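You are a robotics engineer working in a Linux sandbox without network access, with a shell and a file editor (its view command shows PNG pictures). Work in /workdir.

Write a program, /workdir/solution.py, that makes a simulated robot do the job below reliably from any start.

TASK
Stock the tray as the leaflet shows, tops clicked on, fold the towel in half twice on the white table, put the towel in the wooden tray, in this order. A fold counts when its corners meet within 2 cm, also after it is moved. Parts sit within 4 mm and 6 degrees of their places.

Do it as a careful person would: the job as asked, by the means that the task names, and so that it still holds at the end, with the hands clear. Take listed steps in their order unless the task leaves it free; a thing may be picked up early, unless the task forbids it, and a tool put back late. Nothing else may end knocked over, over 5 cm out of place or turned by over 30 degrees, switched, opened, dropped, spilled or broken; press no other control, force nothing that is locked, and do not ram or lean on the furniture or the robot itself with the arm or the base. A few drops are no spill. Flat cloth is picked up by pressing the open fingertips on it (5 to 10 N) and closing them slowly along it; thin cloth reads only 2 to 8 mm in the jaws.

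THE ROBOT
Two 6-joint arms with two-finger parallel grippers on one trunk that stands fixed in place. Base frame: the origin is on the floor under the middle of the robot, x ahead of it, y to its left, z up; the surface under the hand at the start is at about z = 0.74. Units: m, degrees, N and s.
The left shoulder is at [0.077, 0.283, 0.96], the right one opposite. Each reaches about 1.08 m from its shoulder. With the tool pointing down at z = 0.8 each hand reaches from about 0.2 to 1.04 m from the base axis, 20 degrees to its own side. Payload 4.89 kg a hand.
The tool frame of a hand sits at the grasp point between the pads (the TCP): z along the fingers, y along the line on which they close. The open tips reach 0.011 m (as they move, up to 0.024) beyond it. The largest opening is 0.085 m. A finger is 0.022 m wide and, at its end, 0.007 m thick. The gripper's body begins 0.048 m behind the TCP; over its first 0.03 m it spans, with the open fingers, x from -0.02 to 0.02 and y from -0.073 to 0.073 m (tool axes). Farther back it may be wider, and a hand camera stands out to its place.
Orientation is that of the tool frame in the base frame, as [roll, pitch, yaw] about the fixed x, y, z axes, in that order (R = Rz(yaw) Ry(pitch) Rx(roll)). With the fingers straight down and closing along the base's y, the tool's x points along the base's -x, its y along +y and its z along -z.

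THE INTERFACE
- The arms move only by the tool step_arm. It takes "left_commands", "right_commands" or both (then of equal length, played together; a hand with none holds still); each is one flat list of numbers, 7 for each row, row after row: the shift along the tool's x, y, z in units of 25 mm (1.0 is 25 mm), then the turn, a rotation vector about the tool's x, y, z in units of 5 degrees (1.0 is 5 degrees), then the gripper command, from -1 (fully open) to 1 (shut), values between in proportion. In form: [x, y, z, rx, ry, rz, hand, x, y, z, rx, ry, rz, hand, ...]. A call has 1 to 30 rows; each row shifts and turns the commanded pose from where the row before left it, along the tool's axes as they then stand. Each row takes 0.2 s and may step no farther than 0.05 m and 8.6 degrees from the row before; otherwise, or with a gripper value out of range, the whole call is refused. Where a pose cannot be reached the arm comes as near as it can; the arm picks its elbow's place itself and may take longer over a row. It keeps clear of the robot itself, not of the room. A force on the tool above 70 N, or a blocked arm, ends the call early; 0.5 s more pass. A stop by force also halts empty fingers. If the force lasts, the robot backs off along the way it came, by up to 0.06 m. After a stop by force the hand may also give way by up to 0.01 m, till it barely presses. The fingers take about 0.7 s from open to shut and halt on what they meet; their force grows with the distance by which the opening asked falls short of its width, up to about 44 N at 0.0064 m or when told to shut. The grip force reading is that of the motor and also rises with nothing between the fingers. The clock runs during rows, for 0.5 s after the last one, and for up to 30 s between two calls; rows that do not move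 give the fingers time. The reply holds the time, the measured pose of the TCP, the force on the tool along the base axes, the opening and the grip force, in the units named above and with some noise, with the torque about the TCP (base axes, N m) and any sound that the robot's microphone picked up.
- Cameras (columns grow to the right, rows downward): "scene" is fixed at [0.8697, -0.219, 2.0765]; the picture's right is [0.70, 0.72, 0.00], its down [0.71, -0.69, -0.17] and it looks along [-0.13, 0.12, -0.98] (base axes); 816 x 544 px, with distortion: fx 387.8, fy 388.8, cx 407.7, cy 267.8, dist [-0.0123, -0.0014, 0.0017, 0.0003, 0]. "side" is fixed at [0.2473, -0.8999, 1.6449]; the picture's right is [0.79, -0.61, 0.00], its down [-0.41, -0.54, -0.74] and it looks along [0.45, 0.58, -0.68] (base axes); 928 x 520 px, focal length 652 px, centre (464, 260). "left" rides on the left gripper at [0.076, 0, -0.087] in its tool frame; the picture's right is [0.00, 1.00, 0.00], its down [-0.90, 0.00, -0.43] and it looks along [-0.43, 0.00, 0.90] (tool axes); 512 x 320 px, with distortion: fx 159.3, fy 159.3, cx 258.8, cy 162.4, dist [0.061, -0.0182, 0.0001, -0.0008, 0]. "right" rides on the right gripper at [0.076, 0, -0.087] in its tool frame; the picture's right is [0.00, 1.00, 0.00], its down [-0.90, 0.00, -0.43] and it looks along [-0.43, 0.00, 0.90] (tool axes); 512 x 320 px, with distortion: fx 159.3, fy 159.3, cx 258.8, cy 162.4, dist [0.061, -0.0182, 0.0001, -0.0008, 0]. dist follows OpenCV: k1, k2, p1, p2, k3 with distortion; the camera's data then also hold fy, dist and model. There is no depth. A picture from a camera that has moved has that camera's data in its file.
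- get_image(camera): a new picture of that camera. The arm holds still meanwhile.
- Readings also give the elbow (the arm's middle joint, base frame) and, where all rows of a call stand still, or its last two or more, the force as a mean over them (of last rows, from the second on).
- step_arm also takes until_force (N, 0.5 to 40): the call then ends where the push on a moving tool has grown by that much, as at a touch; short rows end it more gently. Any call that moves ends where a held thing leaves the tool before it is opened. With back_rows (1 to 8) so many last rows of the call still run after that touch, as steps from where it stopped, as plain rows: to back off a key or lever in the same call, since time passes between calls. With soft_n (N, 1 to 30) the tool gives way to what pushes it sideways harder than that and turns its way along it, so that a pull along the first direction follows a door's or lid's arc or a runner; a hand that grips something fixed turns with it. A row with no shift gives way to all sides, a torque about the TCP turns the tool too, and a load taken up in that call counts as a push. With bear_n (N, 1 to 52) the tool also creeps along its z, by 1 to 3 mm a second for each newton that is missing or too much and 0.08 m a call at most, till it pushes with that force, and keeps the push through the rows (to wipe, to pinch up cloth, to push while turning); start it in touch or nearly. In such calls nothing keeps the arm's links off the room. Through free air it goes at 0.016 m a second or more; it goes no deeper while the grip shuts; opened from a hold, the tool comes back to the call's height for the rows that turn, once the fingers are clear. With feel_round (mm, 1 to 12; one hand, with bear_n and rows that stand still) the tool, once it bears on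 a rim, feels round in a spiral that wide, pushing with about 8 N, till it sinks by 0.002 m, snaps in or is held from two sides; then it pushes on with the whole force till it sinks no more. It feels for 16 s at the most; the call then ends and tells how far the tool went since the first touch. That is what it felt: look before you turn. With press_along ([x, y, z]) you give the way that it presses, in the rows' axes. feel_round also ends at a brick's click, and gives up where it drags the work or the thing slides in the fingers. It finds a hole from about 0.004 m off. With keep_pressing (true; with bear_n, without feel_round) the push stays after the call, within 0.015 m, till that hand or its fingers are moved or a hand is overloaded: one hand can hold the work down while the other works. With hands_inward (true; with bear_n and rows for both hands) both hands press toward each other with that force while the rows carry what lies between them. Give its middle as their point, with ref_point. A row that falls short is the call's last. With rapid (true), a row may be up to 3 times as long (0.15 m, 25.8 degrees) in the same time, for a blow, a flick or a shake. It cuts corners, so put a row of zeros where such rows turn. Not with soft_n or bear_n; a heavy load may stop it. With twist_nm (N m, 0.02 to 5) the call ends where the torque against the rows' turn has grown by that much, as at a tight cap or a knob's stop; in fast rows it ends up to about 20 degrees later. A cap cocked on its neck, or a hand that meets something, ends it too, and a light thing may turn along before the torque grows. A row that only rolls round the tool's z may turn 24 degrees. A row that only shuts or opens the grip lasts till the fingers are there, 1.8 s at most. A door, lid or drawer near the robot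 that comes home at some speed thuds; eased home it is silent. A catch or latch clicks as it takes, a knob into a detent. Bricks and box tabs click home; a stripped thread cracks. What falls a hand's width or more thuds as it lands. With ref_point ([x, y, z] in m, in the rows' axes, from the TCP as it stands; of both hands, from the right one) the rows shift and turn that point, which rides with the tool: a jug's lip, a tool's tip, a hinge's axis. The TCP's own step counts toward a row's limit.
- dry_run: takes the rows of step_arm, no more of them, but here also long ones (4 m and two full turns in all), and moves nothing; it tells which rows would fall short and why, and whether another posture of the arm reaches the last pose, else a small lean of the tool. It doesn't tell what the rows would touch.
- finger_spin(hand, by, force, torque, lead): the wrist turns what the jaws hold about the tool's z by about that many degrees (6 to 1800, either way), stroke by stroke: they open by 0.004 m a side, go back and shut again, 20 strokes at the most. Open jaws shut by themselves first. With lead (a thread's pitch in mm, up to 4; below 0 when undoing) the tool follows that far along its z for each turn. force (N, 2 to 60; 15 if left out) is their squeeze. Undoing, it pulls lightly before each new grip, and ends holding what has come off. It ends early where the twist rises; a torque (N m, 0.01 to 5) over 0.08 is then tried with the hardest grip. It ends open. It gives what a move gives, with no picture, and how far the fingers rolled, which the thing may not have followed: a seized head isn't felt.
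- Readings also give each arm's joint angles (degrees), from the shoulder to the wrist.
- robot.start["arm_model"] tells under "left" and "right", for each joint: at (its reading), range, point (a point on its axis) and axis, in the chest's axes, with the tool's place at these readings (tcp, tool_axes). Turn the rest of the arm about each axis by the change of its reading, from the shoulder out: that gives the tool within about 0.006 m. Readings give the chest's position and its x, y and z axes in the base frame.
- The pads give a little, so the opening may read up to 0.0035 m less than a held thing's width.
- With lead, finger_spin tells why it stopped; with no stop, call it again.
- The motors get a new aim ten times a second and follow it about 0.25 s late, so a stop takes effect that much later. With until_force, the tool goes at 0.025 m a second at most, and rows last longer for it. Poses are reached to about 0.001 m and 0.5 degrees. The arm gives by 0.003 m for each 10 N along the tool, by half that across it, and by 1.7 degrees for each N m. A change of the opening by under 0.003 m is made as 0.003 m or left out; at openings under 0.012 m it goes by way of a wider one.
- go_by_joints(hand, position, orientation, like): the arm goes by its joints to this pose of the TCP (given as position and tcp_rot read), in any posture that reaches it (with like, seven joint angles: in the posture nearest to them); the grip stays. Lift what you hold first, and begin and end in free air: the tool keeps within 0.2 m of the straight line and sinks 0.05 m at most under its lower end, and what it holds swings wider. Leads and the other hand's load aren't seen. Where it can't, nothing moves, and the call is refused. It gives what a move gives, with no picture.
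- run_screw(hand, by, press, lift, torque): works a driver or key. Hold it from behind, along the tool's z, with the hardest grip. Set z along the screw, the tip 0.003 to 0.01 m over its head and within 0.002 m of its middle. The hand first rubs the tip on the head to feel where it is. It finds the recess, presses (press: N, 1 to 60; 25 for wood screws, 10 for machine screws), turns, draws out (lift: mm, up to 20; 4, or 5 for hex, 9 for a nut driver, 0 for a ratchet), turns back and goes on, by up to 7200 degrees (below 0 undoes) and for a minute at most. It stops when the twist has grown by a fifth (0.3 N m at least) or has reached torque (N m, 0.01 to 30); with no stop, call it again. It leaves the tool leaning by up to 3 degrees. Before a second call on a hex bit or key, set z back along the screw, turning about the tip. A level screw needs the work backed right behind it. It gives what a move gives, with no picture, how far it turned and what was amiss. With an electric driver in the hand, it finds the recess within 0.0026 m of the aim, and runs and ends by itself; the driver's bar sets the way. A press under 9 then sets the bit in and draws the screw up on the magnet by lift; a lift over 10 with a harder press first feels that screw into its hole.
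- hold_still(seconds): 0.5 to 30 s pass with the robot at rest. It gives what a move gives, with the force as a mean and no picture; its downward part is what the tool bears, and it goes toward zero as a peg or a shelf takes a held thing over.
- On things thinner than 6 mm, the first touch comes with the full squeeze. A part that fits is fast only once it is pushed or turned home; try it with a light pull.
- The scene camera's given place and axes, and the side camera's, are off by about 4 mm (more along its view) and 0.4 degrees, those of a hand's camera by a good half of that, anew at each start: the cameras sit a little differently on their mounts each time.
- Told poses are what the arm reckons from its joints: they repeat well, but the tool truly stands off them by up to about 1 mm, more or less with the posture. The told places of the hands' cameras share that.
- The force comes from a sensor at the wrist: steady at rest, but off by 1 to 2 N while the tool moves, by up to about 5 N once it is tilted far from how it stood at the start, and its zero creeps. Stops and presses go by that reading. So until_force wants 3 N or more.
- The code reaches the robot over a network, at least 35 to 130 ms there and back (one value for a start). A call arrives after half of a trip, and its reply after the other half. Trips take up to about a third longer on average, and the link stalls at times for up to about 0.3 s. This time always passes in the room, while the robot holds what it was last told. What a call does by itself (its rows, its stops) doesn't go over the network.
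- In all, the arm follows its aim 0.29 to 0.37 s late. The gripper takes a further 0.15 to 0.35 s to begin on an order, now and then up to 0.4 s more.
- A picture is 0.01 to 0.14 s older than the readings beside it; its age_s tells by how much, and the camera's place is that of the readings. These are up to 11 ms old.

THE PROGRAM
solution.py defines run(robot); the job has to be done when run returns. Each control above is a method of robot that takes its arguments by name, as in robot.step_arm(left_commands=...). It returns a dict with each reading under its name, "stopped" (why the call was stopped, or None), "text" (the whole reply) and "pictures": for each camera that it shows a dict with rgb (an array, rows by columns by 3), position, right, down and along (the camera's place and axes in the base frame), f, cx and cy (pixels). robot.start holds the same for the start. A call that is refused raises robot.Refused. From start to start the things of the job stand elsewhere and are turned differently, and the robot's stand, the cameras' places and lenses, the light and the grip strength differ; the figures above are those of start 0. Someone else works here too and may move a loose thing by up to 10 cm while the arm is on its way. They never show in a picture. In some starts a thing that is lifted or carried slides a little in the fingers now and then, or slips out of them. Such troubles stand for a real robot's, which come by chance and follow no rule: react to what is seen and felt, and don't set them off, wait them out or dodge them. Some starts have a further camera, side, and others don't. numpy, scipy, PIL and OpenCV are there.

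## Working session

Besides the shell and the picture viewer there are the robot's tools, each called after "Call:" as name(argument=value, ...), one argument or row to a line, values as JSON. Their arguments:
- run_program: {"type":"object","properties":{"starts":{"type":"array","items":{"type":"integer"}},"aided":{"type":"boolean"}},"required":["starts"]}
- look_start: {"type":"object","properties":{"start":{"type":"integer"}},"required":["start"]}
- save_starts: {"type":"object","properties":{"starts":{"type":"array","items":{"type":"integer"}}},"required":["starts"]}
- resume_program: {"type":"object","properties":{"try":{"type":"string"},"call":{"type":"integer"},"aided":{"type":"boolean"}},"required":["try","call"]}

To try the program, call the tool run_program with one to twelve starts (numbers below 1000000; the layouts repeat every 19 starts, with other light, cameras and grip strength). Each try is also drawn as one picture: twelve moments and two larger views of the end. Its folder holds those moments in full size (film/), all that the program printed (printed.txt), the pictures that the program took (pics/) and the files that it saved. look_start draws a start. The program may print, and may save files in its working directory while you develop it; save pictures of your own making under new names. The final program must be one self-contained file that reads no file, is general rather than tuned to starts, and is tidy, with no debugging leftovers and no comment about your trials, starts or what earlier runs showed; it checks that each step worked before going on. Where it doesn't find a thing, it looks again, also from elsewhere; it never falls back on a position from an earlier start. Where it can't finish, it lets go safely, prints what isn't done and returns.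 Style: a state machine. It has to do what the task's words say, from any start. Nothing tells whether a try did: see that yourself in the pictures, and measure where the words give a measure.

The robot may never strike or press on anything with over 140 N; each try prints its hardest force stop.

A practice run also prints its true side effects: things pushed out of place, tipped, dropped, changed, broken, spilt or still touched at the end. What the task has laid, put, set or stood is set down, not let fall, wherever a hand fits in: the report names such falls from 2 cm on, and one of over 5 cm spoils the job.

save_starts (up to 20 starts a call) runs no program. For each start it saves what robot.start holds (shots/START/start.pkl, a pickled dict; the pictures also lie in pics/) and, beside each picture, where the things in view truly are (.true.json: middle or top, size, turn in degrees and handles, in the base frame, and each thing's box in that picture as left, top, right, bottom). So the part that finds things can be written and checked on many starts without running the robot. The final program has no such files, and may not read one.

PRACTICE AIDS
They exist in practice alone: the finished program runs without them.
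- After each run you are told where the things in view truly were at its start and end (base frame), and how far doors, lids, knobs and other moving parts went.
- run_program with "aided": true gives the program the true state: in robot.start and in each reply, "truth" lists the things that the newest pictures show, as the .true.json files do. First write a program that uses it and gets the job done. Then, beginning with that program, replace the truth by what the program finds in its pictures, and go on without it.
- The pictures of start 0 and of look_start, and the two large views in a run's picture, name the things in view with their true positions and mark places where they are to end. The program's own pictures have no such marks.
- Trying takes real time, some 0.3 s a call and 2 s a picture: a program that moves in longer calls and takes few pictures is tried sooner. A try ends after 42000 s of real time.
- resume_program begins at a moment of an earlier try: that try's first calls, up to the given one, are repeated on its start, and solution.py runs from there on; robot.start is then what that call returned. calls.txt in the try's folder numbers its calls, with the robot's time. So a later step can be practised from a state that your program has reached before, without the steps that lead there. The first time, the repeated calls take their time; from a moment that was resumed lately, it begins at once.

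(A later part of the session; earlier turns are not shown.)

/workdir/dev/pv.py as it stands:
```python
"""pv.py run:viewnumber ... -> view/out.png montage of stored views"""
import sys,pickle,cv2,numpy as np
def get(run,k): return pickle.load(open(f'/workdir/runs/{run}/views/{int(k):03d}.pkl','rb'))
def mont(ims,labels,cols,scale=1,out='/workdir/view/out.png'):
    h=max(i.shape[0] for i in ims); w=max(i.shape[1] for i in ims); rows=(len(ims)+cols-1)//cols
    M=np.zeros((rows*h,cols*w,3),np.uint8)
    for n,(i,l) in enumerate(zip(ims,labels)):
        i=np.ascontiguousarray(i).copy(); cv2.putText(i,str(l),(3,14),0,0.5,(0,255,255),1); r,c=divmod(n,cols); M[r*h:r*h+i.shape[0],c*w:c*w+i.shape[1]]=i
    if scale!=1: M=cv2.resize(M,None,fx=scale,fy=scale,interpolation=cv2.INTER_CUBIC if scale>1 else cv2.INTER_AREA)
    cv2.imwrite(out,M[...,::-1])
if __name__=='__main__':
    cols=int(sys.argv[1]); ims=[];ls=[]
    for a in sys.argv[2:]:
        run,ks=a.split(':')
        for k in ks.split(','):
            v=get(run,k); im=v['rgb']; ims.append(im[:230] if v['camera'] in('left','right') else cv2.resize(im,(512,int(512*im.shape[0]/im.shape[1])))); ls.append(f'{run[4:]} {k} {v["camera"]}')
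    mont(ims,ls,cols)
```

```bash
cd /workdir && cat dev/src/d_room.py dev/hooks.py; cat dev/cv.py dev/hb.py dev/ld.py
```

```text
# ---------------------------------------------------------------- keeping clear of things

PARKED = {"left": (np.array([0.36, 0.42, 1.15]), tool(10)), "right": (np.array([0.36, -0.5, 1.15]), tool(-20))}
SEAT = {"pourer": 0.09, "top": 0.051}       # the height of its foot over that of its bearer
STRAY, SPOUT, PLUG = 0.1, 0.0065, 0.014


@dataclass
class Grasp:
    pose: tuple
    width: float        # what the jaws read once they hold the part
    opening: float      # their opening on the way there


def box_gap(points, place, size, top):
    d = np.abs((points - at(place, TABLE_Z)) @ turn(UP, place[2])) - [*size / 2, top - TABLE_Z]
    return np.linalg.norm(np.maximum(d, 0), axis=-1) + np.minimum(d.max(axis=-1), 0)


def post_gap(points, posts):
    """The distance of each point to the nearest upright cylinder (rows of x, y, radius, top)."""
    side = np.hypot(points[:, :1] - posts[:, 0], points[:, 1:2] - posts[:, 1]) - posts[:, 2]
    over = points[:, 2:3] - posts[:, 3]
    gap = np.hypot(np.maximum(side, 0), np.maximum(over, 0)) + np.minimum(np.maximum(side, over), 0)
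    return gap.min(axis=1, initial=1.0)


def halfway(start, goal):
    """The orientation halfway between two poses, by the short way round and by the long one."""
    half = sweep([start, goal], 2)[0][1]
    return half, turn(UP, 180) @ half


class Room:
    """What is known to stand where, and the poses and ways that keep clear of it."""

    def __init__(self, table, tray, holder, leaflet):
        self.table, self.tray, self.holder, self.leaflet = table, tray, holder, leaflet
        self.loose, self.done, self.towel = [], [], np.zeros((0, 4))

    def well(self, k, z=TRAY_FLOOR):
        return at(self.tray, z) + turn(UP, self.tray[2]) @ WELLS[k]

    def seated(self, step):
        """The part of a step as it stands in its place."""
        name, well = step
        return Part(name, self.well(well) + SEAT.get(name, 0) * UP, np.eye(3))

    def posts(self, target=None, towel=True, wary=0.0):
        """The posts of all parts but the target, and of the towel. wary: how far loose parts may have strayed."""
        loose = [part.posts() + [0, 0, wary, 0] for part in self.loose if part is not target]
        return np.vstack(loose + [self.seated(step).posts() for step in self.done] + [self.towel[:len(self.towel) * towel]])

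    def in_hollow(self, points):
        """How far each point lies inside the walls of the tray's compartment."""
        local = (points - at(self.tray, 0)) @ turn(UP, self.tray[2]) - HOLLOW_MIDDLE
        return (HOLLOW / 2 - np.abs(local[..., :2])).min(axis=-1)

    def floor(self, points):
        return np.where(self.in_hollow(points) > 0, TRAY_FLOOR, TABLE_Z)

    def ground(self, xy):
        return at(xy, self.floor(at(xy, 0)))

    def fixed_gap(self, points):
        """The distance of each point to the tray's sides, the holder, the leaflet and the walls."""
        back, across, up = ((points - at(self.leaflet, TABLE_Z)) @ turn(UP, self.leaflet[2])).T
        sides, inside = np.c_[0.485 * up - 0.875 * (back + 0.1), np.abs(across) - 0.215, up - 0.27], self.in_hollow(points)
        tray = np.where(inside > 0, np.hypot(inside, np.maximum(points[:, 2] - TRAY_TOP, 0)), box_gap(points, self.tray, TRAY, TRAY_TOP))
        return np.min([tray, box_gap(points, self.holder, HOLDER, TABLE_Z + 0.02),
                       np.linalg.norm(np.maximum(sides, 0), axis=1) + np.minimum(sides.max(axis=1), 0),
                       self.table[0] + 0.35 - points[:, 0], self.table[1] + 0.68 - points[:, 1]], axis=0)

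    def free_gap(self, points):
        """The distance of each point to all that stands or lies on the table, and to the table's edges."""
        return np.min([self.fixed_gap(points), post_gap(points, self.posts()), (TABLE / 2 - np.abs(points[:, :2] - self.table)).min(axis=1)], axis=0)

    def gap(self, spheres, **options):
        """The least distance of these spheres to anything."""
        gaps = np.minimum(self.fixed_gap(spheres[:, :3]), post_gap(spheres[:, :3], self.posts(**options))) - spheres[:, 3]
        return min(gaps.min(), 10 * (spheres[:, 2] - spheres[:, 3] - self.floor(spheres[:, :3])).min())

    def clearance(self, hand, poses, spheres, bend=16, **options):
        """The least gap of the arm and these spheres of its hand over the poses; below 0 if one is out of reach."""
        postures = [posture(hand, pose, bend) for pose in poses]
        if None in postures or np.abs(np.diff([roll for roll, _ in postures])).max(initial=0) > 90:
            return -1.0
        swept = np.vstack([np.vstack([arm_spheres(hand, pose), carried(spheres, pose)]) for pose in poses])
        return min(self.gap(swept, **options), between(swept, whole_arm(OTHER[hand], PARKED[OTHER[hand]])) - 0.05)

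    def way(self, hand, start, goal, spheres):
        """Poses that lead from start to goal over whatever is in the way."""
        tried = []
        for rise, half in product(np.arange(0, 0.36, 0.02), halfway(start, goal)):
            a, b = (within(hand, (at(p, max(p[2], min(start[0][2], goal[0][2]) + rise)), R)) for p, R in (start, goal))
            way = [a, within(hand, ((a[0] + b[0]) / 2, half)), b]
            gap = self.clearance(hand, sweep(way, int(2 * length(way)) + 2), spheres, 6, wary=STRAY)
            if gap > 0.012:
                return way + [goal]
            tried.append((gap, way + [goal]))
        gap, way = max(tried, key=lambda t: t[0])
        if gap < -0.02:
            raise Trouble(f"no clear way for the {hand} hand")
        return way

    def toll(self, hand, chart):
        """How unwelcome each cell is to a load: for what it would be lifted over, near the table's edges, and where the arm is ill at ease."""
        points, posts = chart.points(TABLE_Z + 0.01).reshape(-1, 3), self.posts()
        side = np.hypot(points[:, :1] - posts[:, 0], points[:, 1:2] - posts[:, 1]) - posts[:, 2]
        lift = (ramp(side - np.maximum(posts[:, 3] - 0.8, 0), 0.055, 0.04) * (posts[:, 3] - TABLE_Z)).max(axis=1, initial=0)
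        lift += 0.026 * ramp(self.fixed_gap(points), 0.055, 0.04) + 0.25 * ramp(self.fixed_gap(points + 0.15 * UP), 0.1, 0.07)
        inside = (TABLE / 2 - np.abs(points[:, :2] - self.table)).min(axis=1)
        reach = np.linalg.norm(points[:, :2] - [0.06, 0.42 * SIDE[hand]], axis=1)
        awkward = 40 * ramp(reach, 0.88, 0.92) + 30 * ramp(points[:, 1] - self.table[1], 0.47, 0.56)
        return (1 + 200 * lift) * (1 + 2 * ramp(inside, 0.17, 0.06)) + 150 * ramp(inside, 0.052, 0.025) + awkward

    def skimming(self, hand, pose, spheres, margin):
        """The least height at which a pose keeps this margin, with the load a little above the ground; inf if there is none."""
        p, R = pose
        least = self.floor(p) + 0.01 - (spheres[:, :3] @ R[2] - spheres[:, 3]).min()
        margin = min(margin, abs(self.clearance(hand, [(at(p, least + 0.12), R)], spheres, 6)) / 2)
        return next((z for z in least + np.arange(0, 0.25, 0.005) if self.clearance(hand, [(at(p, z), R)], spheres, 6) > margin), np.inf)

    def low_way(self, hand, start, goal, spheres):
        """The way for a load: low over the table, and round things rather than over them."""
        chart = Chart(self.table - TABLE / 2, self.table + TABLE / 2, 0.01)
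        places = chart.route(self.toll(hand, chart), start[0], goal[0])
        for half in halfway(start, goal):
            turns = Slerp([0, 0.5, 1], Rotation.from_matrix([start[1], half, goal[1]]))(np.linspace(0, 1, len(places))).as_matrix()
            level = [(at(xy, 0), R) for xy, R in zip(places, turns)]
            level = level[:1] + sweep(level, int(3 * length(level)) + 2)
            z = np.array([self.skimming(hand, pose, spheres, min(0.002 + 0.25 * apart(pose[0], start[0]), 0.012)) for pose in level])
            z[[0, -1]] = np.maximum(z[[0, -1]], [start[0][2], goal[0][2]])
            if np.isfinite(z).all():
                steps = np.abs(np.arange(len(z)) - np.arange(len(z))[:, None])
                way = [raised(pose, height) for pose, height in zip(level, (z - 0.02 * np.maximum(steps - 1, 0)).max(axis=1))]
                if self.clearance(hand, way, spheres, 6) > 0:
                    return way + [goal]
        return self.way(hand, start, goal, spheres)

    def lookout(self, hand, point, like, opening, distance=0.125):
        """A pose near the orientation like whose camera sees the point from as straight above as may be."""
        out, spheres, options = azimuth(hand, point), hand_spheres(opening), []
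        for R in [like] + [turn(heading(out - 90), lean) @ tool(out + yaw) for lean in (0, 15, 30, 45) for yaw in range(-150, 151, 30)]:
            for slant in (0, 12, 24, 36, 48):
                sight = turn(heading(out - 90), slant) @ -UP
                across, down, along = CAMERA_AXES @ R.T @ sight
                if abs(across) < 0.7 * along and -0.65 * along < down < -0.1 * along:
                    options += [(2 * slant + 0.2 * angle_between(R, like) + 400 * more, (point - (distance + more) * sight - R @ CAMERA, R))
                                for more in (0, 0.02, 0.04, 0.06, 0.08, 0.1, 0.14)]
        for _, pose in sorted(options, key=lambda o: o[0]):
            if self.clearance(hand, [pose], spheres, 22, wary=STRAY) > 0.014:
                return pose
        raise Trouble(f"no place for the {hand} hand to look from")

    def grasp(self, hand, part, options):
        """Of the options (cost, pose, width), the grasp with the best mix of cost and room; None if none is safe."""
        for play in (0.018, 0.01, 0.007):
            scored = []
            for cost, pose, width in options:
                spheres = hand_spheres(width + play)
                gap = self.clearance(hand, [pose, raised(pose, 0.1)], spheres, target=part, towel=False)
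                body = carried(spheres[18:], pose)
                if gap > 0.002 and (post_gap(body[:, :3], part.posts()) - body[:, 3]).min() > 0.003:
                    cloth = (post_gap(carried(spheres, pose)[:, :3], self.towel) - spheres[:, 3]).min()
                    scored.append((cost + 4000 * max(0.015 - gap, 0) + 1500 * max(0.01 - cloth, 0), Grasp(pose, width, width + play)))
            if scored:
                return min(scored, key=lambda s: s[0])[1]
        return None

    def plain_grasp(self, hand, part, like, pitches=(0, 12, -12, 25, -25, 38, 50)):
        """A grasp across the part, with as little lean as may be."""
        kind, floor = part.kind, self.floor(part.middle())
        yaws = bearing(part.axes[:, 2]) + np.array([0, 180]) if part.lying else np.arange(0, 360, 15)
        if part.name == "pourer":
            holds = [(cost, part.point(along), kind.tips, width)
                     for cost, along, width in ((0, 0.0165, kind.width), (20, 0.009, kind.width), (30, -0.003, PLUG), (40, 0.035, SPOUT))]
        else:
            holds = [(0, part.point(0.035), 0.008, kind.width) if part.lying else (0, part.foot, kind.tips, kind.width)]
        options = [(cost + abs(pitch), pinching(point, floor + tips, yaw, pitch, width), width)
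                   for cost, point, tips, width in holds for yaw in yaws for pitch in pitches]
        return self.grasp(hand, part, [(cost + 0.1 * angle_between(pose[1], like), pose, width) for cost, pose, width in options])

    def final_grasp(self, part):
        """The grasp with which the right hand can fit the part; None if there is none."""
        if not part.lying:
            return self.plain_grasp("right", part, tool(70), [0]) if part.upright else None
        along, tips, width = (0.035, 0.0015, SPOUT) if part.name == "pourer" else (0.038, 0.007, part.kind.width)
        pose = pinching(part.point(along), self.floor(part.middle()) + tips, bearing(part.axes[:, 2]), -45, width)
        return self.grasp("right", part, [(0, pose, width)])


def pinching(point, tips, yaw, pitch, width):
    """The pose whose fingertips end at height tips, their lower corner at the point if they lean."""
    R = tool(yaw, pitch)
    corner = 0.008 * np.clip(pitch / 30, -1, 1)
    drop = abs((0.011 * np.sign(pitch) - corner) * np.sin(np.radians(pitch)))
    return at(point, tips + drop) - R @ [corner, 0, tip_reach(width)], R


# ======== development hooks
import time as _time, pickle as _pickle, functools as _ft, os as _os, traceback as _tb
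_LOG = open('log.txt', 'w'); _T0 = _time.time(); _J = []; _N = [0]; _LIMIT = [4200]
def log(*a):
    print(f'[{_time.time()-_T0:.0f}|{_J[0].rig.reply["time"] if _J else 0:.0f}|c{_N[0]}]', *a, file=_LOG, flush=True)
def _mm(v): return np.round(np.array(v) * 1000, 1).tolist()
class _Robot:
    def __init__(s, r): s.r = r; s.start = r.start; s.truth = r.start.get('truth'); s.n = 0
    def __getattr__(s, k):
        f = getattr(s.r, k)
        def g(**kw):
            if _time.time() - _T0 > _LIMIT[0]: raise TimeoutError('dev time limit')
            r = f(**kw); _N[0] += 1
            if k == 'get_image':
                s.truth = r.get('truth'); s.n += 1
                return r
            extra = [l[:170] for l in r['text'].split('\n') if not l.startswith(('left_', 'right_', 'chest', 'time')) and 'joints allow' not in l and 'as was asked' not in l]
            opts = {a: b for a, b in kw.items() if 'commands' not in a and a != 'press_along'}
            hs = [h for h in HANDS if h + '_commands' in kw] or HANDS
            log('   ', k, len(kw.get(hs[0] + '_commands', [])) // 7, opts or '', *[f"{h[0].upper()} {_mm(r[h+'_position'])} F{r[h+'_contact_force']} w{r[h+'_width']*1000:.1f}" for h in hs], extra or '')
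            return r
        return g
    Refused = property(lambda s: s.r.Refused)
def _wrap(cls, name, after=None):
    f = getattr(cls, name)
    @_ft.wraps(f)
    def g(self, *a, **k):
        if after is None: log('STATE', name, getattr(self, 'steps', [])[:1])
        try: r = f(self, *a, **k)
        except Trouble as t:
            log('TROUBLE in', name, t); raise
        if after: after(self, r, *a, **k)
        return r
    setattr(cls, name, g)
_TN = {'oil': 'oil cruet', 'vinegar': 'vinegar cruet', 'salt': 'salt shaker', 'pepper': 'pepper shaker', 'top': 'shaker top', 'pourer': 'pourer'}
def _err(self, part):
    T = [t for t in (self.rig.robot.truth or []) if t['name'] == _TN[part.name] and 'centre' in t]
    if not T: return ''
    c = part.point(part.kind.shape.height / 2); t = min(T, key=lambda t: np.linalg.norm(c - t['centre']))
    return f"err {_mm(c - t['centre'])} tilt {t['tilt']}"
def _save_view(self, v, camera):
    k = self.rig.robot.n
    st = dict(v.__dict__); st['rgb'] = v.rgb.astype(np.uint8); st['free'] = v.free > 0; del st['slopes']
    st.update(camera=camera, poses={h: self.rig.pose(h) for h in HANDS}, widths={h: self.rig.width(h) for h in HANDS}, truth=self.rig.robot.truth)
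    _os.makedirs('views', exist_ok=True); _pickle.dump(st, open(f'views/{k:03d}.pkl', 'wb')); log('    view', k, camera)
_wrap(Worker, 'view', _save_view)
_wrap(Worker, 'examine', lambda s, r, hand, part, *a, **k: log('  examine', hand, part.name, r, _mm(part.foot), f'dir {bearing(part.axes[:,2]):.0f} score {part.score:.2f}', _err(s, part)))
_wrap(Worker, 'lower', lambda s, r, *a, **k: log('  lower', _mm(r)))
_wrap(Stocker, 'inventory', lambda s, r, views: log('  inventory', [(p.name, _mm(p.foot[:2]), round(float(p.score), 2)) for p in s.room.loose], 'tray', np.round(s.room.tray, 4), 'table', np.round(s.room.table, 4), {k: _mm(m) for k, m in s.mount.items()}))
def _towel():
    for t in _J[0].rig.robot.truth or []:
        if t['name'] == 'towel' and 'own_corners' in t: return np.array(t['own_corners'])
def _i(v): return np.round(np.array(v) * 1000).astype(int).tolist()
def _near(p):
    c = _towel()
    if c is None: return ''
    k = np.linalg.norm(c - p, axis=1).argmin(); return f'c{k} err {_i(p - c[k])}'
_wrap(Cloth, 'corner', lambda s, r, o: log('  corner', o, _i(r.point), r.pattern, 'flaw', r.flaw, _near(r.point)))
_wrap(Cloth, 'uppermost', lambda s, r, o, n, p: log('  uppermost', o, _i(r.point), _i(r.pattern), 'flaw', r.flaw, _near(r.point)))
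_wrap(Cloth, 'stacked', lambda s, r, o: log('  stacked', o, _i(r.point), _i(r.pattern), 'flaw', r.flaw, _near(r.point)))
_wrap(Cloth, 'flattened', lambda s, r, o, n, p: log('  flattened', o, _i(r), 'near', _i(n), _near(r)))
_wrap(ClothWorker, 'stretch', lambda s, r, most: log('  stretch', _i(r)))
_wrap(ClothWorker, 'pinch', lambda s, r, hand, p, *a: log('  pinch', hand, r, _i(p), _mm(s.rig.width(hand))))
_wrap(ClothWorker, 'scoop', lambda s, r, l: log('  scoop', r, [_mm(s.rig.width(h)) for h in HANDS]))
_le = lowest_end
def lowest_end(views, top):
    r = _le(views, top)
    if len(views) > 1: log('  lowest_end', r[0] is not None and (_i(r[0]), _i(top[2] - r[0][2]), _near(r[0])), _i(r[1]))
    return r
def _truth(self, *a):
    if not self.rig.robot.start.get('truth') and not _os.environ.get('PICS'): return
    for cam in ('scene', 'side'):
        if cam in self.rig.robot.start['pictures']:
            self.view(cam); c = _towel()
            if c is not None: break
    if c is None: return log('  TRUE none')
    hs = []
    for h in HANDS:
        if self.holds(h):
            d = c - self.tip(h); k = np.linalg.norm(d, axis=1).argmin(); hs.append(f'{h[0].upper()}:c{k}{_i(d[k] @ self.rig.pose(h)[1])}')
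    log('  TRUE', str(_i(c - self.spot(0))).replace(' ', ''), *hs)
_TOWEL = 'hang take_tip lay_diagonal take_flap spread leave_flat take_edge lay_out fold_over turn_round stow finish uncover'.split()
for _n in STATES:
    if _n in _TOWEL: _wrap(Job, _n, _truth)
    _wrap(Job, _n)
def _dump(job, name):
    room = dict(job.room.__dict__); room['loose'] = [p.__dict__ for p in room['loose']]; 
    rest = {k: v for k, v in job.__dict__.items() if k in ('fallen', 'grips', 'lines', 'holder', 'rounds', 'turns', 'folds', 'points', 'stack', 'neat')}
    cs = {k: {h: c.__dict__ for h, c in getattr(job, k).items()} for k in ('corners', 'under')}
    _pickle.dump(dict(room=room, mount=job.mount, steps=job.steps, opening=job.rig.opening, rest=rest, cs=cs), open(name, 'wb'))
def _load(job, name):
    d = _pickle.load(open(name, 'rb')); job.room = Room(None, None, None, None); job.room.__dict__.update(d['room'])
    job.room.loose = [Part(**p) for p in job.room.loose]
    job.mount, job.steps, job.rig.opening = d['mount'], d['steps'], d['opening']
    job.__dict__.update(d.get('rest', {}))
    for k, v in d.get('cs', {}).items(): setattr(job, k, {h: Corner(**c) for h, c in v.items()})
def _dumping(name):
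    f = getattr(Job, name)
    @_ft.wraps(f)
    def g(self):
        _dump(self, f'state_{_N[0]}.pkl'); return f(self)
    setattr(Job, name, g)
for _n in 'choose survey gather hang lay_diagonal spread take_edge lay_out check_fold turn_round stow'.split(): _dumping(_n)
def run(robot):
    job = Job(_Robot(robot)); _J.append(job)
    try: job.run()
    except Exception:
        log(_tb.format_exc()); print(_tb.format_exc()[-300:])
def _resume(robot, file, state, patience=1, prep=None):
    global PATIENCE
    PATIENCE = patience
    job = Job(_Robot(robot)); _J.append(job); _load(job, '/workdir/runs/' + file)
    job.rig.opening = {h: job.rig.width(h) if job.rig.width(h) > 0.012 else 0.0 for h in HANDS}
    if prep: prep(job)
    job.overview = getattr(job, state)
    try: job.run()
    except Exception:
        log(_tb.format_exc()); print(_tb.format_exc()[-300:])
def _auto(robot, cases, patience=1, prep=None):
    """cases: (run, call, state); picks the one whose time fits"""
    def when(run, call): return float(open(f'/workdir/runs/{run}/calls.txt').read().split('\n')[call - 1].split()[1])
    run, call, state = min(cases, key=lambda c: abs(when(*c[:2]) - robot.start['time']))
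    _resume(robot, f'{run}/state_{call}.pkl', state, patience, prep)
"""cv.py cols run:k,k -> raw view beside its rectified towel picture with crossings and true corners"""
import sys; sys.path.insert(0,'/workdir/dev')
from ld import *
import pv,os
def both(run,k,z=float(os.environ.get('Z',.741)),step=.00125):
    v=view(run,k); t=[t for t in (v.truth or []) if t['name']=='towel']
    m=v.position+v.axes[2]*0 if False else v.position
    ch=Chart(m[:2]-.2,m[:2]+.2,step); col,seen=ch.draw(v,z); im=np.uint8(np.clip(col*200*(.5+.5*seen[...,None]),0,255))
    im=np.ascontiguousarray(im[::-1,::-1]); P=lambda p:(int(im.shape[1]-1-(p[1]-ch.low[1])/step),int(im.shape[0]-1-(p[0]-ch.low[0])/step))
    for p in Cloth(v,at(m,z)).crossings: cv2.circle(im,P(p),2,(0,0,255),-1)
    for i,p in enumerate(t[0]['own_corners'] if t else []): cv2.circle(im,P(p),3,(0,160,0),1); cv2.putText(im,str(i),(P(p)[0]+4,P(p)[1]),0,.4,(0,160,0),1)
    return np.hstack([cv2.resize(v.rgb.astype(np.uint8),(im.shape[0]*512//320,im.shape[0])),im]) if not os.environ.get('TOP') else im
ims=[];ls=[]
for a in sys.argv[2:]:
    run,ks=a.split(':')
    for k in ks.split(','): ims.append(both(run,k)); ls.append(f'{run} {k}')
pv.mont(ims,ls,int(sys.argv[1]))
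"""hb.py runs -> held offsets from the views against the truth"""
import sys,re; sys.path.insert(0,'/workdir/dev')
from ld import *
for run in sys.argv[1:]:
    L=open(f'/workdir/runs/{run}/log.txt').read().split('\n'); pats={}
    for i,l in enumerate(L):
        m=re.search(r'(corner|stacked) (135|225) .*? [\(\[]([\d.]+), ([\d.]+)[\)\]] flaw',l)
        if m and state_=='take_edge': pats[int(m.group(2))]=tuple(float(x)/(1000 if m.group(1)=='stacked' else 1) for x in m.group(3,4)); z=.744 if m.group(1)=='stacked' else .741
        m=re.search(r'STATE (\w+)',l)
        if m: state_=m.group(1)
        if 'STATE fold_over' in l:
            ks=[int(re.search(r'view (\d+)',x).group(1)) for x in L[i:i+5] if ' view ' in x][:2]; out=[]
            for k in ks:
                v=view(run,k); h=v.camera; p,R=v.poses[h]; tip=p+R[:,2]*tip_reach(0); c=np.array([t for t in v.truth if t['name']=='towel'][0]['own_corners'])
                d=((c-tip)@R)[np.linalg.norm(c-tip,axis=1)<.06]
                cl=Cloth(v,at(tip,z))
                try: r=np.round(np.array(cl.beyond(SIDE[h],tip,pats[OUTWARD[h]][::-1]))*1000)
                except Trouble: r=None
                out.append(f'{h[0]} skew {cl.skew(tip):.1f} est {r} true {np.round(np.c_[-d[:,2],d[:,0]*SIDE[h]]*1000).tolist()}')
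            print(run,*out)
import sys,pickle,glob,time; sys.path.insert(0,'/workdir/dev')
from core import *
import core
def state(f):
    d=pickle.load(open(f,'rb')); room=Room(None,None,None,None); room.__dict__.update(d['room']); room.loose=[Part(**p) for p in room.loose]; room.done=list(d['room'].get('placed',d['room'].get('done')))
    class J(Job):
        def __init__(s): s.fallen=set(); s.room=room; s.mount=d['mount']; s.steps=d['steps']
    return J()
def states(run): return sorted(glob.glob(f'/workdir/runs/{run}/state_*.pkl'),key=lambda f:int(f.split('_')[-1][:-4]))
def view(run,k):
    d=pickle.load(open(f'/workdir/runs/{run}/views/{int(k):03d}.pkl','rb')); v=View.__new__(View); v.__dict__.update(d)
    v.rgb=v.rgb.astype(np.float32); v.free=v.free.astype(np.float32); v.slopes=slopes(v.rgb); return v
```

```bash
cd /workdir && cat dev/src/a_geometry.py
```

```text
import copy
import re
from collections import Counter
from dataclasses import dataclass
from itertools import product

import cv2
import numpy as np
from scipy.ndimage import gaussian_filter1d
from scipy.optimize import least_squares
from scipy.sparse import coo_matrix, csgraph
from scipy.spatial import cKDTree
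from scipy.spatial.transform import Rotation, Slerp

HANDS = ("left", "right")
SIDE = {"left": 1.0, "right": -1.0}
OTHER = {"left": "right", "right": "left"}
AHEAD, LEFT, UP = np.eye(3)
OPEN = 0.085
CAMERA = np.array([0.076, 0.0, -0.087])
CAMERA_AXES = np.array([[0.0, 1.0, 0.0], [-0.902, 0.0, -0.431], [-0.431, 0.0, 0.902]])
MOUNT_SPREAD = np.array([0.003, 0.003, 0.006, 0.005, 0.005, 0.005])

TABLE, TABLE_Z = np.array([0.70, 1.20]), 0.74
TRAY, TRAY_TOP, TRAY_FLOOR = np.array([0.28, 0.284]), 0.766, 0.746
WELLS = np.array([[0.102, 0.066 * k, 0.0] for k in (1.5, 0.5, -0.5, -1.5)])
HOLLOW, HOLLOW_MIDDLE = np.array([0.198, 0.27]), np.array([-0.034, 0.0, 0.0])
HOLDER = np.array([0.10, 0.044])


class Trouble(Exception):
    """A step did not turn out as it should."""


# ---------------------------------------------------------------- geometry

def unit(v):
    v = np.asarray(v, float)
    return v / (np.linalg.norm(v, axis=-1, keepdims=True) + 1e-12)


def heading(deg):
    return np.array([np.cos(np.radians(deg)), np.sin(np.radians(deg)), 0.0])


def bearing(v):
    return np.degrees(np.arctan2(v[1], v[0]))


def turn(axis, deg):
    return Rotation.from_rotvec(unit(axis) * np.radians(deg)).as_matrix()


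def tool(yaw=0.0, pitch=0.0):
    """Fingers down and closing along y, swung forward by pitch, then turned by yaw."""
    return turn(UP, yaw) @ turn([0, 1, 0], -pitch) @ np.diag([-1.0, 1.0, -1.0])


def at(xy, z):
    return np.array([xy[0], xy[1], z], float)


def apart(a, b):
    """The level distance between two points."""
    return float(np.hypot(a[0] - b[0], a[1] - b[1]))


def raised(pose, by):
    return pose[0] + by * UP, pose[1]


def angle_between(a, b):
    return np.degrees(np.arccos(np.clip((np.sum(a * b) - 1) / 2, -1, 1)))


def frame(axis):
    """A rotation whose z is the given axis."""
    z = unit(axis)
    x = unit(np.cross([0, 1, 0] if abs(z[1]) < 0.9 else [1, 0, 0], z))
    return np.c_[x, np.cross(z, x), z]


def circle(count):
    a = np.linspace(0, 2 * np.pi, count, endpoint=False)
    return np.c_[np.cos(a), np.sin(a), 0 * a]


def square(reach, step):
    a = np.arange(-reach, reach + step / 2, step)
    return np.stack(np.meshgrid(a, a, [0.0]), -1).reshape(-1, 3)


def ramp(value, low, high):
    return np.clip((value - low) / (high - low), 0, 1)


def effort(a, b):
    """The number of full-speed rows between two poses."""
    return max(np.linalg.norm(b[0] - a[0]) / 0.048, angle_between(a[1], b[1]) / 8.3)


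def length(poses):
    return sum(effort(a, b) for a, b in zip(poses, poses[1:]))


def sweep(poses, count):
    """count poses, evenly spaced in effort, from just after the first pose to the last."""
    marks = np.cumsum([0.0] + [effort(a, b) + 1e-6 for a, b in zip(poses, poses[1:])])
    ts = np.minimum(np.linspace(0, marks[-1], count + 1)[1:], marks[-1])
    places = np.array([np.interp(ts, marks, column) for column in np.array([p for p, _ in poses]).T]).T
    return list(zip(places, Slerp(marks, Rotation.from_matrix([R for _, R in poses]))(ts).as_matrix()))


# ---------------------------------------------------------------- the arms

def azimuth(hand, p):
    """The direction in which the arm lies when its hand hangs over p."""
    d = np.array(p[:2]) - [0.06, 0.42 * SIDE[hand]]
    return bearing(d) + SIDE[hand] * np.degrees(np.arcsin(0.134 / max(np.linalg.norm(d), 0.2)))


def posture(hand, pose, bend=16, fold=148):
    """The wrist's roll and the places of the elbow and the wrist joints; None if the pose is out of easy reach."""
    (p, R), side = pose, SIDE[hand]
    base, flange = np.array([0.06, 0.42 * side, 0.96]), p - 0.242 * R[:, 2]
    out = heading(azimuth(hand, flange))
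    across = np.array([-out[1], out[0], 0.0])
    if apart(flange, base) < 0.2 or abs(R[:, 2] @ across) > 0.95:
        return None
    link = unit(np.cross(R[:, 2], across))
    wrist = flange - 0.1 * link
    x, z = (wrist - base) @ out, wrist[2] - base[2]
    elbow = np.arccos(np.clip((x * x + z * z - 0.425 ** 2 - 0.392 ** 2) / (2 * 0.425 * 0.392), -1, 1))
    shoulder = np.arctan2(x, z) - np.arctan2(0.392 * np.sin(elbow), 0.425 + 0.392 * np.cos(elbow))
    nod = np.degrees(shoulder + elbow + np.arctan2(link[2], link @ out))
    roll = np.degrees(np.arctan2(R[:, 1] @ link, -R[:, 0] @ link))
    if not (bend < np.degrees(elbow) < fold and shoulder > -0.6 and -50 < nod < 255 and abs(roll) < 173 - bend / 2):
        return None
    return roll, np.array([base + 0.425 * (np.sin(shoulder) * out + np.cos(shoulder) * UP),
                           wrist + 0.127 * side * across, wrist, flange])


def leaning(hand, p, yaw=None):
    """The pose at p with the fingers down, or leaning outward just enough to be reached."""
    out = azimuth(hand, p)
    for lean in range(0, 91, 3):
        pose = np.array(p, float), turn(heading(out - 90), lean) @ tool(out if yaw is None else yaw)
        if posture(hand, pose, 26):
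            break
    return pose


def within(hand, pose):
    """The pose, drawn in or pushed out just enough to be reached."""
    out = heading(azimuth(hand, pose[0]))
    shifted = [(pose[0] + d * out, pose[1]) for d in sorted(np.arange(-20, 11) / 100, key=abs)]
    return next((pose for pose in shifted if posture(hand, pose, 14)), pose)


def tip_reach(opening):
    """How far the fingertips stand beyond the tool's origin."""
    return 0.025 - 0.014 * (opening / OPEN) ** 2.4


def hand_spheres(opening):
    """The fingers (first 18), the gripper's body, its camera and the wrist, as x, y, z, radius in tool axes."""
    tip, half = tip_reach(opening), opening / 2
    finger = [(x, half + 0.004, tip - d, 0.0045) for x in (-0.0075, 0, 0.0075) for d in (0.0045, 0.012)]
    finger += [(x, half + 0.006, tip - 0.022, 0.007) for x in (-0.005, 0.005)] + [(0, half + 0.009, tip - 0.035, 0.011)]
    knuckle = [(0, half + 0.014, tip - 0.049, 0.014), (0, 0.032 + 0.5 * half, -0.052, 0.02), (0, 0.045, -0.075, 0.022)]
    body = [(0, 0, -0.068, 0.021), (0, 0, -0.105, 0.042), (0, 0, -0.15, 0.045), (0, 0, -0.2, 0.05),
            (0.082, 0, -0.098, 0.028), (0.05, 0, -0.12, 0.015), (-0.048, 0, -0.13, 0.022)]
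    return np.array([(x, s * y, z, r) for x, y, z, r in finger + knuckle for s in (-1, 1)] + body)


def carried(spheres, pose):
    return np.c_[spheres[:, :3] @ pose[1].T + pose[0], spheres[:, 3]]


def arm_spheres(hand, pose):
    """The forearm and the wrist; none if the pose is out of reach."""
    arm = posture(hand, pose, 0)
    joints = np.vstack([np.linspace(*arm[1][:2], 6), arm[1][2:]]) if arm else np.zeros((0, 3))
    return np.c_[joints, np.full(len(joints), 0.062)]


def whole_arm(hand, pose):
    return np.vstack([arm_spheres(hand, pose), carried(hand_spheres(OPEN)[18:], pose)])


def between(a, b):
    """The least gap between two sets of spheres."""
    return (np.linalg.norm(a[:, None, :3] - b[:, :3], axis=-1) - a[:, 3:] - b[:, 3]).min(initial=1.0)


class Rig:
    """Moves the hands through poses given in the base frame."""

    def __init__(self, robot):
        self.robot, self.reply = robot, robot.start
        self.opening = {hand: OPEN if self.width(hand) > 0.08 else 0.0 for hand in HANDS}
        self.clicks = 0

    def pose(self, hand):
        R = Rotation.from_euler("xyz", self.reply[hand + "_tcp_rot"], degrees=True).as_matrix()
        return np.array(self.reply[hand + "_position"], float), R

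    def width(self, hand):
        return self.reply[hand + "_width"]

    def listen(self, reply):
        self.clicks += bool(re.search("heard.*(click|snap)", reply["text"]))
        return reply

    def play(self, paths, openings=None, **options):
        """Runs one pose a row for each hand in paths. Returns why it was stopped, or None."""
        rows, widths = {}, {}
        for hand, path in paths.items():
            widths[hand] = np.broadcast_to((openings or {}).get(hand, self.opening[hand]), len(path))
            rows[hand] = [[*R0.T @ (p - p0) / 0.025, *Rotation.from_matrix(R0.T @ R).as_rotvec(degrees=True) / 5,
                           np.clip(1 - 2 * w / OPEN, -1, 1)]
                          for (p0, R0), (p, R), w in zip([self.pose(hand)] + path, path, widths[hand])]
            self.opening[hand] = float(widths[hand][-1])
        for k in range(0, max(map(len, rows.values())), 30):
            commands = {hand + "_commands": np.ravel(r[k:k + 30]).tolist() for hand, r in rows.items()}
            self.reply = self.listen(self.robot.step_arm(**commands, **options))
            if self.reply["stopped"]:
                break
        return self.reply["stopped"]

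    def move(self, goals, pace=1.0, openings=None, rest=0, **options):
        """goals: for each hand the poses to pass through. pace: the share of the top speed."""
        ways = {hand: [self.pose(hand)] + list(poses) for hand, poses in goals.items()}
        count = int(max(map(length, ways.values())) / pace) + 1
        return self.play({hand: sweep(way, count) + way[-1:] * rest for hand, way in ways.items()}, openings, **options)

    def go(self, hand, *poses, opening=None, **options):
        return self.move({hand: poses}, openings=None if opening is None else {hand: opening}, **options)

    def shift(self, hand, by, **options):
        p, R = self.pose(hand)
        return self.go(hand, (p + by, R), **options)

    def settle(self, hands, rows=3):
        return self.play({hand: [self.pose(hand)] * rows for hand in hands})

    def grip(self, hand, opening, rows=1, **options):
        widths = np.linspace(min(self.width(hand), OPEN), opening, rows + 1)[1:]
        return self.play({hand: [self.pose(hand)] * rows}, {hand: widths}, **options)

    def press(self, hand, force, seconds, **options):
        """Bears straight down with this force."""
        pose = self.pose(hand)
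        return self.play({hand: [pose] * round(seconds / 0.2)}, bear_n=force, press_along=(-pose[1][2]).tolist(), **options)

    def picture(self, camera):
        return self.listen(self.robot.get_image(camera=camera))["pictures"][camera]
```

```bash
cd /workdir && cat dev/src/b_vision.py
```

```text
# ---------------------------------------------------------------- pictures

def sample(image, pixels):
    """Bilinear samples of an image at pixels (..., 2); zero outside."""
    flat = np.reshape(pixels, (-1, 2)).astype(np.float32)
    values = cv2.remap(image, np.resize(flat, (len(flat) // 512 + 1, 512, 2)), None, cv2.INTER_LINEAR)
    return values.reshape(-1, *image.shape[2:])[:len(flat)].reshape(np.shape(pixels)[:-1] + image.shape[2:])


def slopes(rgb):
    smooth = cv2.GaussianBlur(np.float32(rgb @ [0.3, 0.4, 0.3]), (0, 0), 0.6)
    return np.dstack([cv2.Sobel(smooth, cv2.CV_32F, *d, scale=1 / 8) for d in ((1, 0), (0, 1))])


def table_white(rgb):
    """The colour of the lit table: that of the picture's bright, nearly grey pixels."""
    pixels = rgb[::3, ::3].reshape(-1, 3)
    grey = pixels[np.ptp(pixels, axis=1) <= 0.22 * pixels.max(axis=1)]
    level = grey.min(axis=1)
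    return np.median(grey[level >= np.percentile(level, 75)], axis=0) + 1 if len(grey) else np.full(3, 200.0)


def tints(colours):
    """How much each colour, given as a share of the table's white, looks like each material."""
    r, g, b = np.moveaxis(colours, -1, 0)
    top = colours.max(axis=-1) + 0.03
    hue = (g - b) / (np.maximum(r - b, 0) + 0.02)
    return {"wood": ramp((r - b) / top, 0.2, 0.35) * ramp(hue, 0.2, 0.33) * ramp(hue, 0.95, 0.8),
            "towel": ramp((r - g) / top, 0.08, 0.18) * ramp(hue, 0.36, 0.24),
            "oil": ramp((g - b) / top, 0.15, 0.35) * ramp(hue, 0.8, 1.0),
            "vinegar": ramp((r - g) / top, 0.2, 0.35) * ramp(hue, 0.25, 0.1),
            "black": ramp(top, 0.5, 0.3) * ramp(np.ptp(colours, axis=-1), 0.17, 0.09)}


class View:
    """A picture with its camera. mount: the camera's shift (m) and turn (rad) from where it is told to be."""

    def __init__(self, picture, mount):
        self.rgb = picture["rgb"].astype(np.float32)
        self.told = np.array(picture["position"]), np.array([picture[k] for k in ("right", "down", "along")])
        self.focal = np.array([picture["f"], picture.get("fy", picture["f"])])
        self.middle = np.array([picture["cx"], picture["cy"]])
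        self.dist = np.zeros(5) if picture.get("dist") is None else np.array(picture["dist"], float)
        self.free = np.ones(self.rgb.shape[:2], np.float32)
        self.slopes, self.white = slopes(self.rgb), table_white(self.rgb)
        self.remount(mount)

    def remount(self, mount):
        position, axes = self.told
        self.position = position + mount[:3] @ axes
        self.axes = Rotation.from_rotvec(mount[3:]).as_matrix() @ axes

    def project(self, points):
        c = (points - self.position) @ self.axes.T
        x, y = (np.clip(c[..., k] / np.maximum(c[..., 2], 1e-3), -2, 2) for k in (0, 1))
        k1, k2, p1, p2, k3 = self.dist
        r2 = np.minimum(x * x + y * y, 4.0)
        bulge = 1 + r2 * (k1 + r2 * (k2 + r2 * k3))
        bent = x * bulge + 2 * p1 * x * y + p2 * (r2 + 2 * x * x), y * bulge + 2 * p2 * x * y + p1 * (r2 + 2 * y * y)
        return np.stack(bent, -1) * self.focal + self.middle

    def rays(self, pixels):
        flat = (np.reshape(pixels, (-1, 1, 2)) - self.middle) / self.focal
        xy = cv2.undistortPoints(flat, np.eye(3), self.dist)[:, 0]
        return unit(np.c_[xy, np.ones(len(xy))] @ self.axes).reshape(*np.shape(pixels)[:-1], 3)

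    def tinted(self, tint):
        """The view with no edges but those of what has this tint."""
        view = copy.copy(self)
        view.slopes = slopes(np.dstack([100 - 100 * tints(self.rgb / self.white)[tint]] * 3))
        return view

    def sees(self, points):
        return sample(self.free, self.project(points)) > 0.9

    def hide(self, spheres):
        """Marks what these spheres cover as unseen."""
        for *centre, radius in spheres:
            sight = centre - self.position
            if sight @ self.axes[2] > radius:
                rim = centre + radius * circle(14) @ frame(sight).T
                cv2.fillConvexPoly(self.free, np.round(self.project(rim)).astype(np.int32), 0.0)

    def normals(self, points, tangents):
        pixels = self.project(points)
        return pixels, unit(self.project(points + 1e-4 * tangents) - pixels)[..., ::-1] * [1, -1]

    def agreement(self, outline, shifts):
        """How well an outline, moved by each shift, runs along the picture's edges (up to 1).

        An outline is its points, its tangents and the side on which it is lighter (zeros if that is not known)."""
        points, tangents, lighter = outline
        pixels, n = self.normals(points, tangents)
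        sign = np.sign(((self.project(points + 1e-4 * lighter) - pixels) * n).sum(1)) * lighter.any(axis=1)
        pixels = self.project(points + shifts[:, None])
        free, g = sample(self.free, pixels), sample(self.slopes, pixels)
        across, along = g[..., 0] * n[:, 0] + g[..., 1] * n[:, 1], g[..., 0] * n[:, 1] - g[..., 1] * n[:, 0]
        power = across ** 2 + along ** 2
        score = np.where(sign, sign * across / (np.sqrt(power) + 6), 0.6 * (across ** 2 - along ** 2) / (power + 6))
        weight = np.where(sign, 2 / max(np.count_nonzero(sign), 12), 1 / max(np.sum(sign == 0), 30))
        return (score * free) @ weight / np.maximum(free @ weight, 0.7 * weight.sum() + 1e-9)

    def nearest_edges(self, pixels, normals, reach):
        """Where, along each normal, the clearest edge lies, and how far it is to be trusted."""
        steps = np.arange(-reach - 1, reach + 1.01, 0.5)
        line = pixels[:, None] + normals[:, None] * steps[:, None]
        values = sample(self.rgb, line)
        values = (values[:, :-2] + 2 * values[:, 1:-1] + values[:, 2:]) / 4
        slope, offsets = np.linalg.norm(values[:, 2:] - values[:, :-2], axis=-1), steps[2:-2]
        k = np.clip(np.argmax(slope * np.exp(-0.5 * (offsets / reach) ** 2), axis=1), 1, len(offsets) - 2)
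        a, b, c = (slope[np.arange(len(k)), k + j] for j in (-1, 0, 1))
        peak = offsets[k] + 0.5 * np.clip(0.5 * (c - a) / np.maximum(2 * b - a - c, 1e-3), -1, 1)
        return pixels + normals * peak[:, None], b / (b + 15) * (sample(self.free, line).min(axis=1) > 0.99)


def fit_outline(views, outline, start, spread, reaches=(4, 2.5, 2), mounted=False):
    """Fits parameters so that outline(parameters, view) lies on edges; returns them and the share that does.

    With mounted, the last six parameters are the mount of the views' camera."""
    def placed(x, view):
        if mounted:
            view.remount(x[-6:])
        return outline(x, view)

    def misses(u):
        return np.concatenate([t * ((v.project(placed(start + u * spread, v)[0]) - q) * n).sum(1) for v, n, q, t in marks] + [0.3 * u])

    u = np.zeros(len(start))
    for reach in reaches:
        marks = []
        for view in views:
            pixels, normals = view.normals(*placed(start + u * spread, view)[:2])
            marks.append((view, normals, *view.nearest_edges(pixels, normals, reach)))
        u = least_squares(misses, u, loss="cauchy", f_scale=0.15 * reach, max_nfev=8).x
    trust = np.concatenate([mark[3] for mark in marks])
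    return start + u * spread, trust[np.abs(misses(u)[:len(trust)]) < 0.6 * trust].sum() / (trust.sum() + 1)


def mean_under(image, mask):
    return cv2.filter2D(np.float32(image), -1, np.float32(mask / mask.sum()))


class Chart:
    """A level grid over a part of the room; rows run along x, columns along y."""

    def __init__(self, low, high, step):
        self.low, self.step = np.array(low[:2], float), step
        self.xy = np.stack(np.meshgrid(*[np.arange(a, b, step) for a, b in zip(self.low, high)], indexing="ij"), -1)

    def points(self, z):
        return np.dstack([self.xy, np.full(self.xy.shape[:2], z)])

    def draw(self, view, z):
        """The view's colours, as shares of white, as they would lie at height z, and where it sees them."""
        pixels = view.project(self.points(z))
        return sample(view.rgb, pixels) / view.white, sample(view.free, pixels)

    def read(self, image, points):
        return sample(np.float32(image), (np.asarray(points)[..., 1::-1] - self.low[::-1]) / self.step)

    def kernel(self, reach):
        a = np.arange(-round(reach / self.step), round(reach / self.step) + 1) * self.step
        return np.stack(np.meshgrid(a, a, indexing="ij"), -1)

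    def disc(self, radius):
        return np.uint8(np.linalg.norm(self.kernel(radius), axis=-1) <= radius)

    def around(self, image, outer, inner=-1.0):
        """The mean of the image over a disc or ring about each cell."""
        r = np.linalg.norm(self.kernel(outer), axis=-1)
        return mean_under(image, (r <= outer) & (r > inner))

    def near(self, point, radius):
        return np.linalg.norm(self.xy - point[:2], axis=-1) < radius

    def route(self, toll, start, goal):
        """The smoothed points of the way between two points on which the least toll is paid."""
        xy, toll = self.xy.reshape(-1, 2), toll.ravel()
        tree = cKDTree(xy)
        i, j = tree.query_pairs(2.3 * self.step, output_type="ndarray").T
        graph = coo_matrix((np.linalg.norm(xy[i] - xy[j], axis=1) * (toll[i] + toll[j]), (i, j)), (len(xy), len(xy)))
        cells, last = [tree.query(start[:2])[1]], tree.query(goal[:2])[1]
        onward = csgraph.dijkstra(graph, directed=False, indices=last, return_predecessors=True)[1]
        while cells[-1] != last:
            cells.append(onward[cells[-1]])
        return np.vstack([start[:2], gaussian_filter1d(xy[cells], 1.2, axis=0, mode="nearest"), goal[:2]])

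    def peaks(self, score, count=1, gap=0.0):
        score, found = score.copy(), []
        for _ in range(count):
            k = np.unravel_index(score.argmax(), score.shape)
            found.append((score[k], self.xy[k]))
            score[self.near(self.xy[k], gap)] = -np.inf
        return found


# ---------------------------------------------------------------- the table and what stands fast on it

def rectangle(size, count):
    """Points along a rectangle about the origin, their tangents and the outward normals."""
    normals = np.repeat([heading(a) for a in (0, 90, 180, 270)], count, axis=0)
    tangents = np.cross(UP, normals)
    return (normals + tangents * np.tile(np.linspace(-0.92, 0.92, count), 4)[:, None]) * np.r_[size / 2, 0], tangents, normals


def joined(*outlines):
    return tuple(np.vstack(column) for column in zip(*outlines))


def table_outline(centre):
    """The table's edges, but for the one at the wall."""
    points, tangents, normals = rectangle(TABLE, 50)
    return points[50:] + at(centre, TABLE_Z), tangents[50:], -normals[50:]


def tray_outline(tray, view):
    """The silhouette of a tray at x, y, yaw and the rims of its wells."""
    R, out = turn(UP, tray[2]), circle(24)
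    points, tangents, normals = rectangle(TRAY, 20)
    points[:, 2] = np.where((((view.told[0] - at(tray, 0)) @ R - points) * normals).sum(1) > 0, TABLE_Z, TRAY_TOP)
    rims = [(well + 0.0217 * out + TRAY_TOP * UP, np.cross(UP, out), out) for well in WELLS]
    points, tangents, normals = (column @ R.T for column in joined((points, tangents, normals), *rims))
    return points + at(tray, 0), tangents, normals


def follow_tray(views, tray):
    """Where the tray is, which was last seen at this x, y and yaw."""
    shifts = square(0.05, 0.002)
    scores = {yaw: sum(view.agreement(tray_outline(tray + [0, 0, yaw], view), shifts) for view in views) for yaw in range(-6, 7, 2)}
    yaw = max(scores, key=lambda a: scores[a].max())
    found, share = fit_outline(views, tray_outline, tray + np.r_[shifts[scores[yaw].argmax(), :2], yaw], np.array([0.01, 0.01, 2]))
    return found if share > 0.5 and (apart(found, tray) > 0.0025 or abs(found[2] - tray[2]) > 0.8) else tray


def find_table(view):
    shifts = Chart((0.45, -0.4), (1.2, 0.3), 0.005).points(0).reshape(-1, 3)
    scores = np.concatenate([view.agreement(table_outline((0, 0)), part) for part in np.array_split(shifts, 10)])
    return scores.max(), shifts[scores.argmax(), :2]


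def find_block(view, table, size, yaws):
    """How clearly a wooden block of this size is seen on the table, and its x, y and yaw."""
    chart = Chart(table - TABLE / 2, table + TABLE / 2, 0.004)
    colours, seen = chart.draw(view, 0.758)
    wood, found = tints(colours)["wood"] * seen, []
    for yaw in yaws:
        edge = (np.abs(chart.kernel(0.75 * max(size) + 0.02) @ turn(UP, yaw)[:2, :2]) - size / 2).max(axis=-1)
        score, xy = chart.peaks(mean_under(wood, (edge < 0) & (edge > -0.02)) - mean_under(wood, (edge > 0.004) & (edge < 0.02)))[0]
        found.append((score, np.r_[xy, yaw]))
    return max(found, key=lambda f: f[0])


def find_leaflet(view, table):
    """How clearly the leaflet is seen, and its x, y and yaw, from the three brown trays drawn on it."""
    colours = view.rgb / view.white
    brown = np.float32(tints(colours)["wood"] * ramp(colours.mean(2), 0.6, 0.45))
    shifts = Chart(table + [-0.05, -0.5], table + [0.3, 0.35], 0.006).points(0).reshape(-1, 1, 3)
    drawings = np.array([[0.72, 0.29, 0.2, 0.15], [0.13, -0.64, 0.28, 0.17], [-0.6, -0.57, 0.25, 0.34]])

    def level(yaw, size):
        u, v = (drawings[:, :2] + size * circle(10)[:, None, :2] * drawings[:, 2:]).reshape(-1, 2).T
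        face = np.c_[-0.0215 + 0.0735 * v, 0.21 * u, 0.8725 + 0.1325 * v]
        return sample(brown, view.project(face @ turn(UP, yaw).T + shifts)).mean(1)

    scores = {yaw: level(yaw, 0.75) - level(yaw, 1.4) for yaw in range(-30, 31, 3)}
    yaw = max(scores, key=lambda a: scores[a].max())
    return scores[yaw].max(), np.r_[shifts[scores[yaw].argmax(), 0, :2], yaw]
```

```bash
cd /workdir && python dev/cv.py 2 014_start3:126,138 016_start3:30 && python dev/hb.py 014_start3 015_start1 016_start3
```

```text
014_start3 l skew -4.5 est [30. 15.] true [[29.0, -0.0]] r skew -5.7 est [ 16. -21.] true [[17.0, -19.0]]
014_start3 l skew 0.5 est [18. 20.] true [[10.0, 17.0]] r skew 0.4 est [ 16. -11.] true [[12.0, -10.0]]
014_start3 l skew -5.3 est [35. 18.] true [[24.0, 7.0]] r skew -5.5 est [ 15. -21.] true [[15.0, -19.0]]
014_start3 l skew -3.3 est [30. 17.] true [[27.0, 0.0]] r skew -2.7 est [ 17. -19.] true [[20.0, -18.0]]
014_start3 l skew 0.0 est [15. 20.] true [[19.0, 16.0]] r skew 0.0 est [ 15. -12.] true [[21.0, -8.0]]
014_start3 l skew -3.2 est [32. 18.] true [[27.0, 8.0]] r skew 0.0 est [ 17. -17.] true [[15.0, -17.0]]
014_start3 l skew -0.8 est [31. 21.] true [[29.0, 12.0]] r skew 0.0 est [ 30. -13.] true [[25.0, -8.0]]
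014_start3 l skew 0.2 est [13. 17.] true [[17.0, 15.0]] r skew 0.0 est None true [[23.0, -10.0]]
015_start1 l skew -3.4 est [28. 14.] true [[26.0, 0.0]] r skew -1.7 est [ 14. -18.] true [[19.0, -17.0]]
016_start3 l skew -3.3 est [31. 18.] true [[29.0, 8.0]] r skew -3.2 est [ 17. -18.] true [[19.0, -17.0]]
016_start3 l skew -2.5 est [35. 23.] true [[27.0, 13.0], [23.0, 4.0]] r skew 3.1 est [ 37. -22.] true []
```

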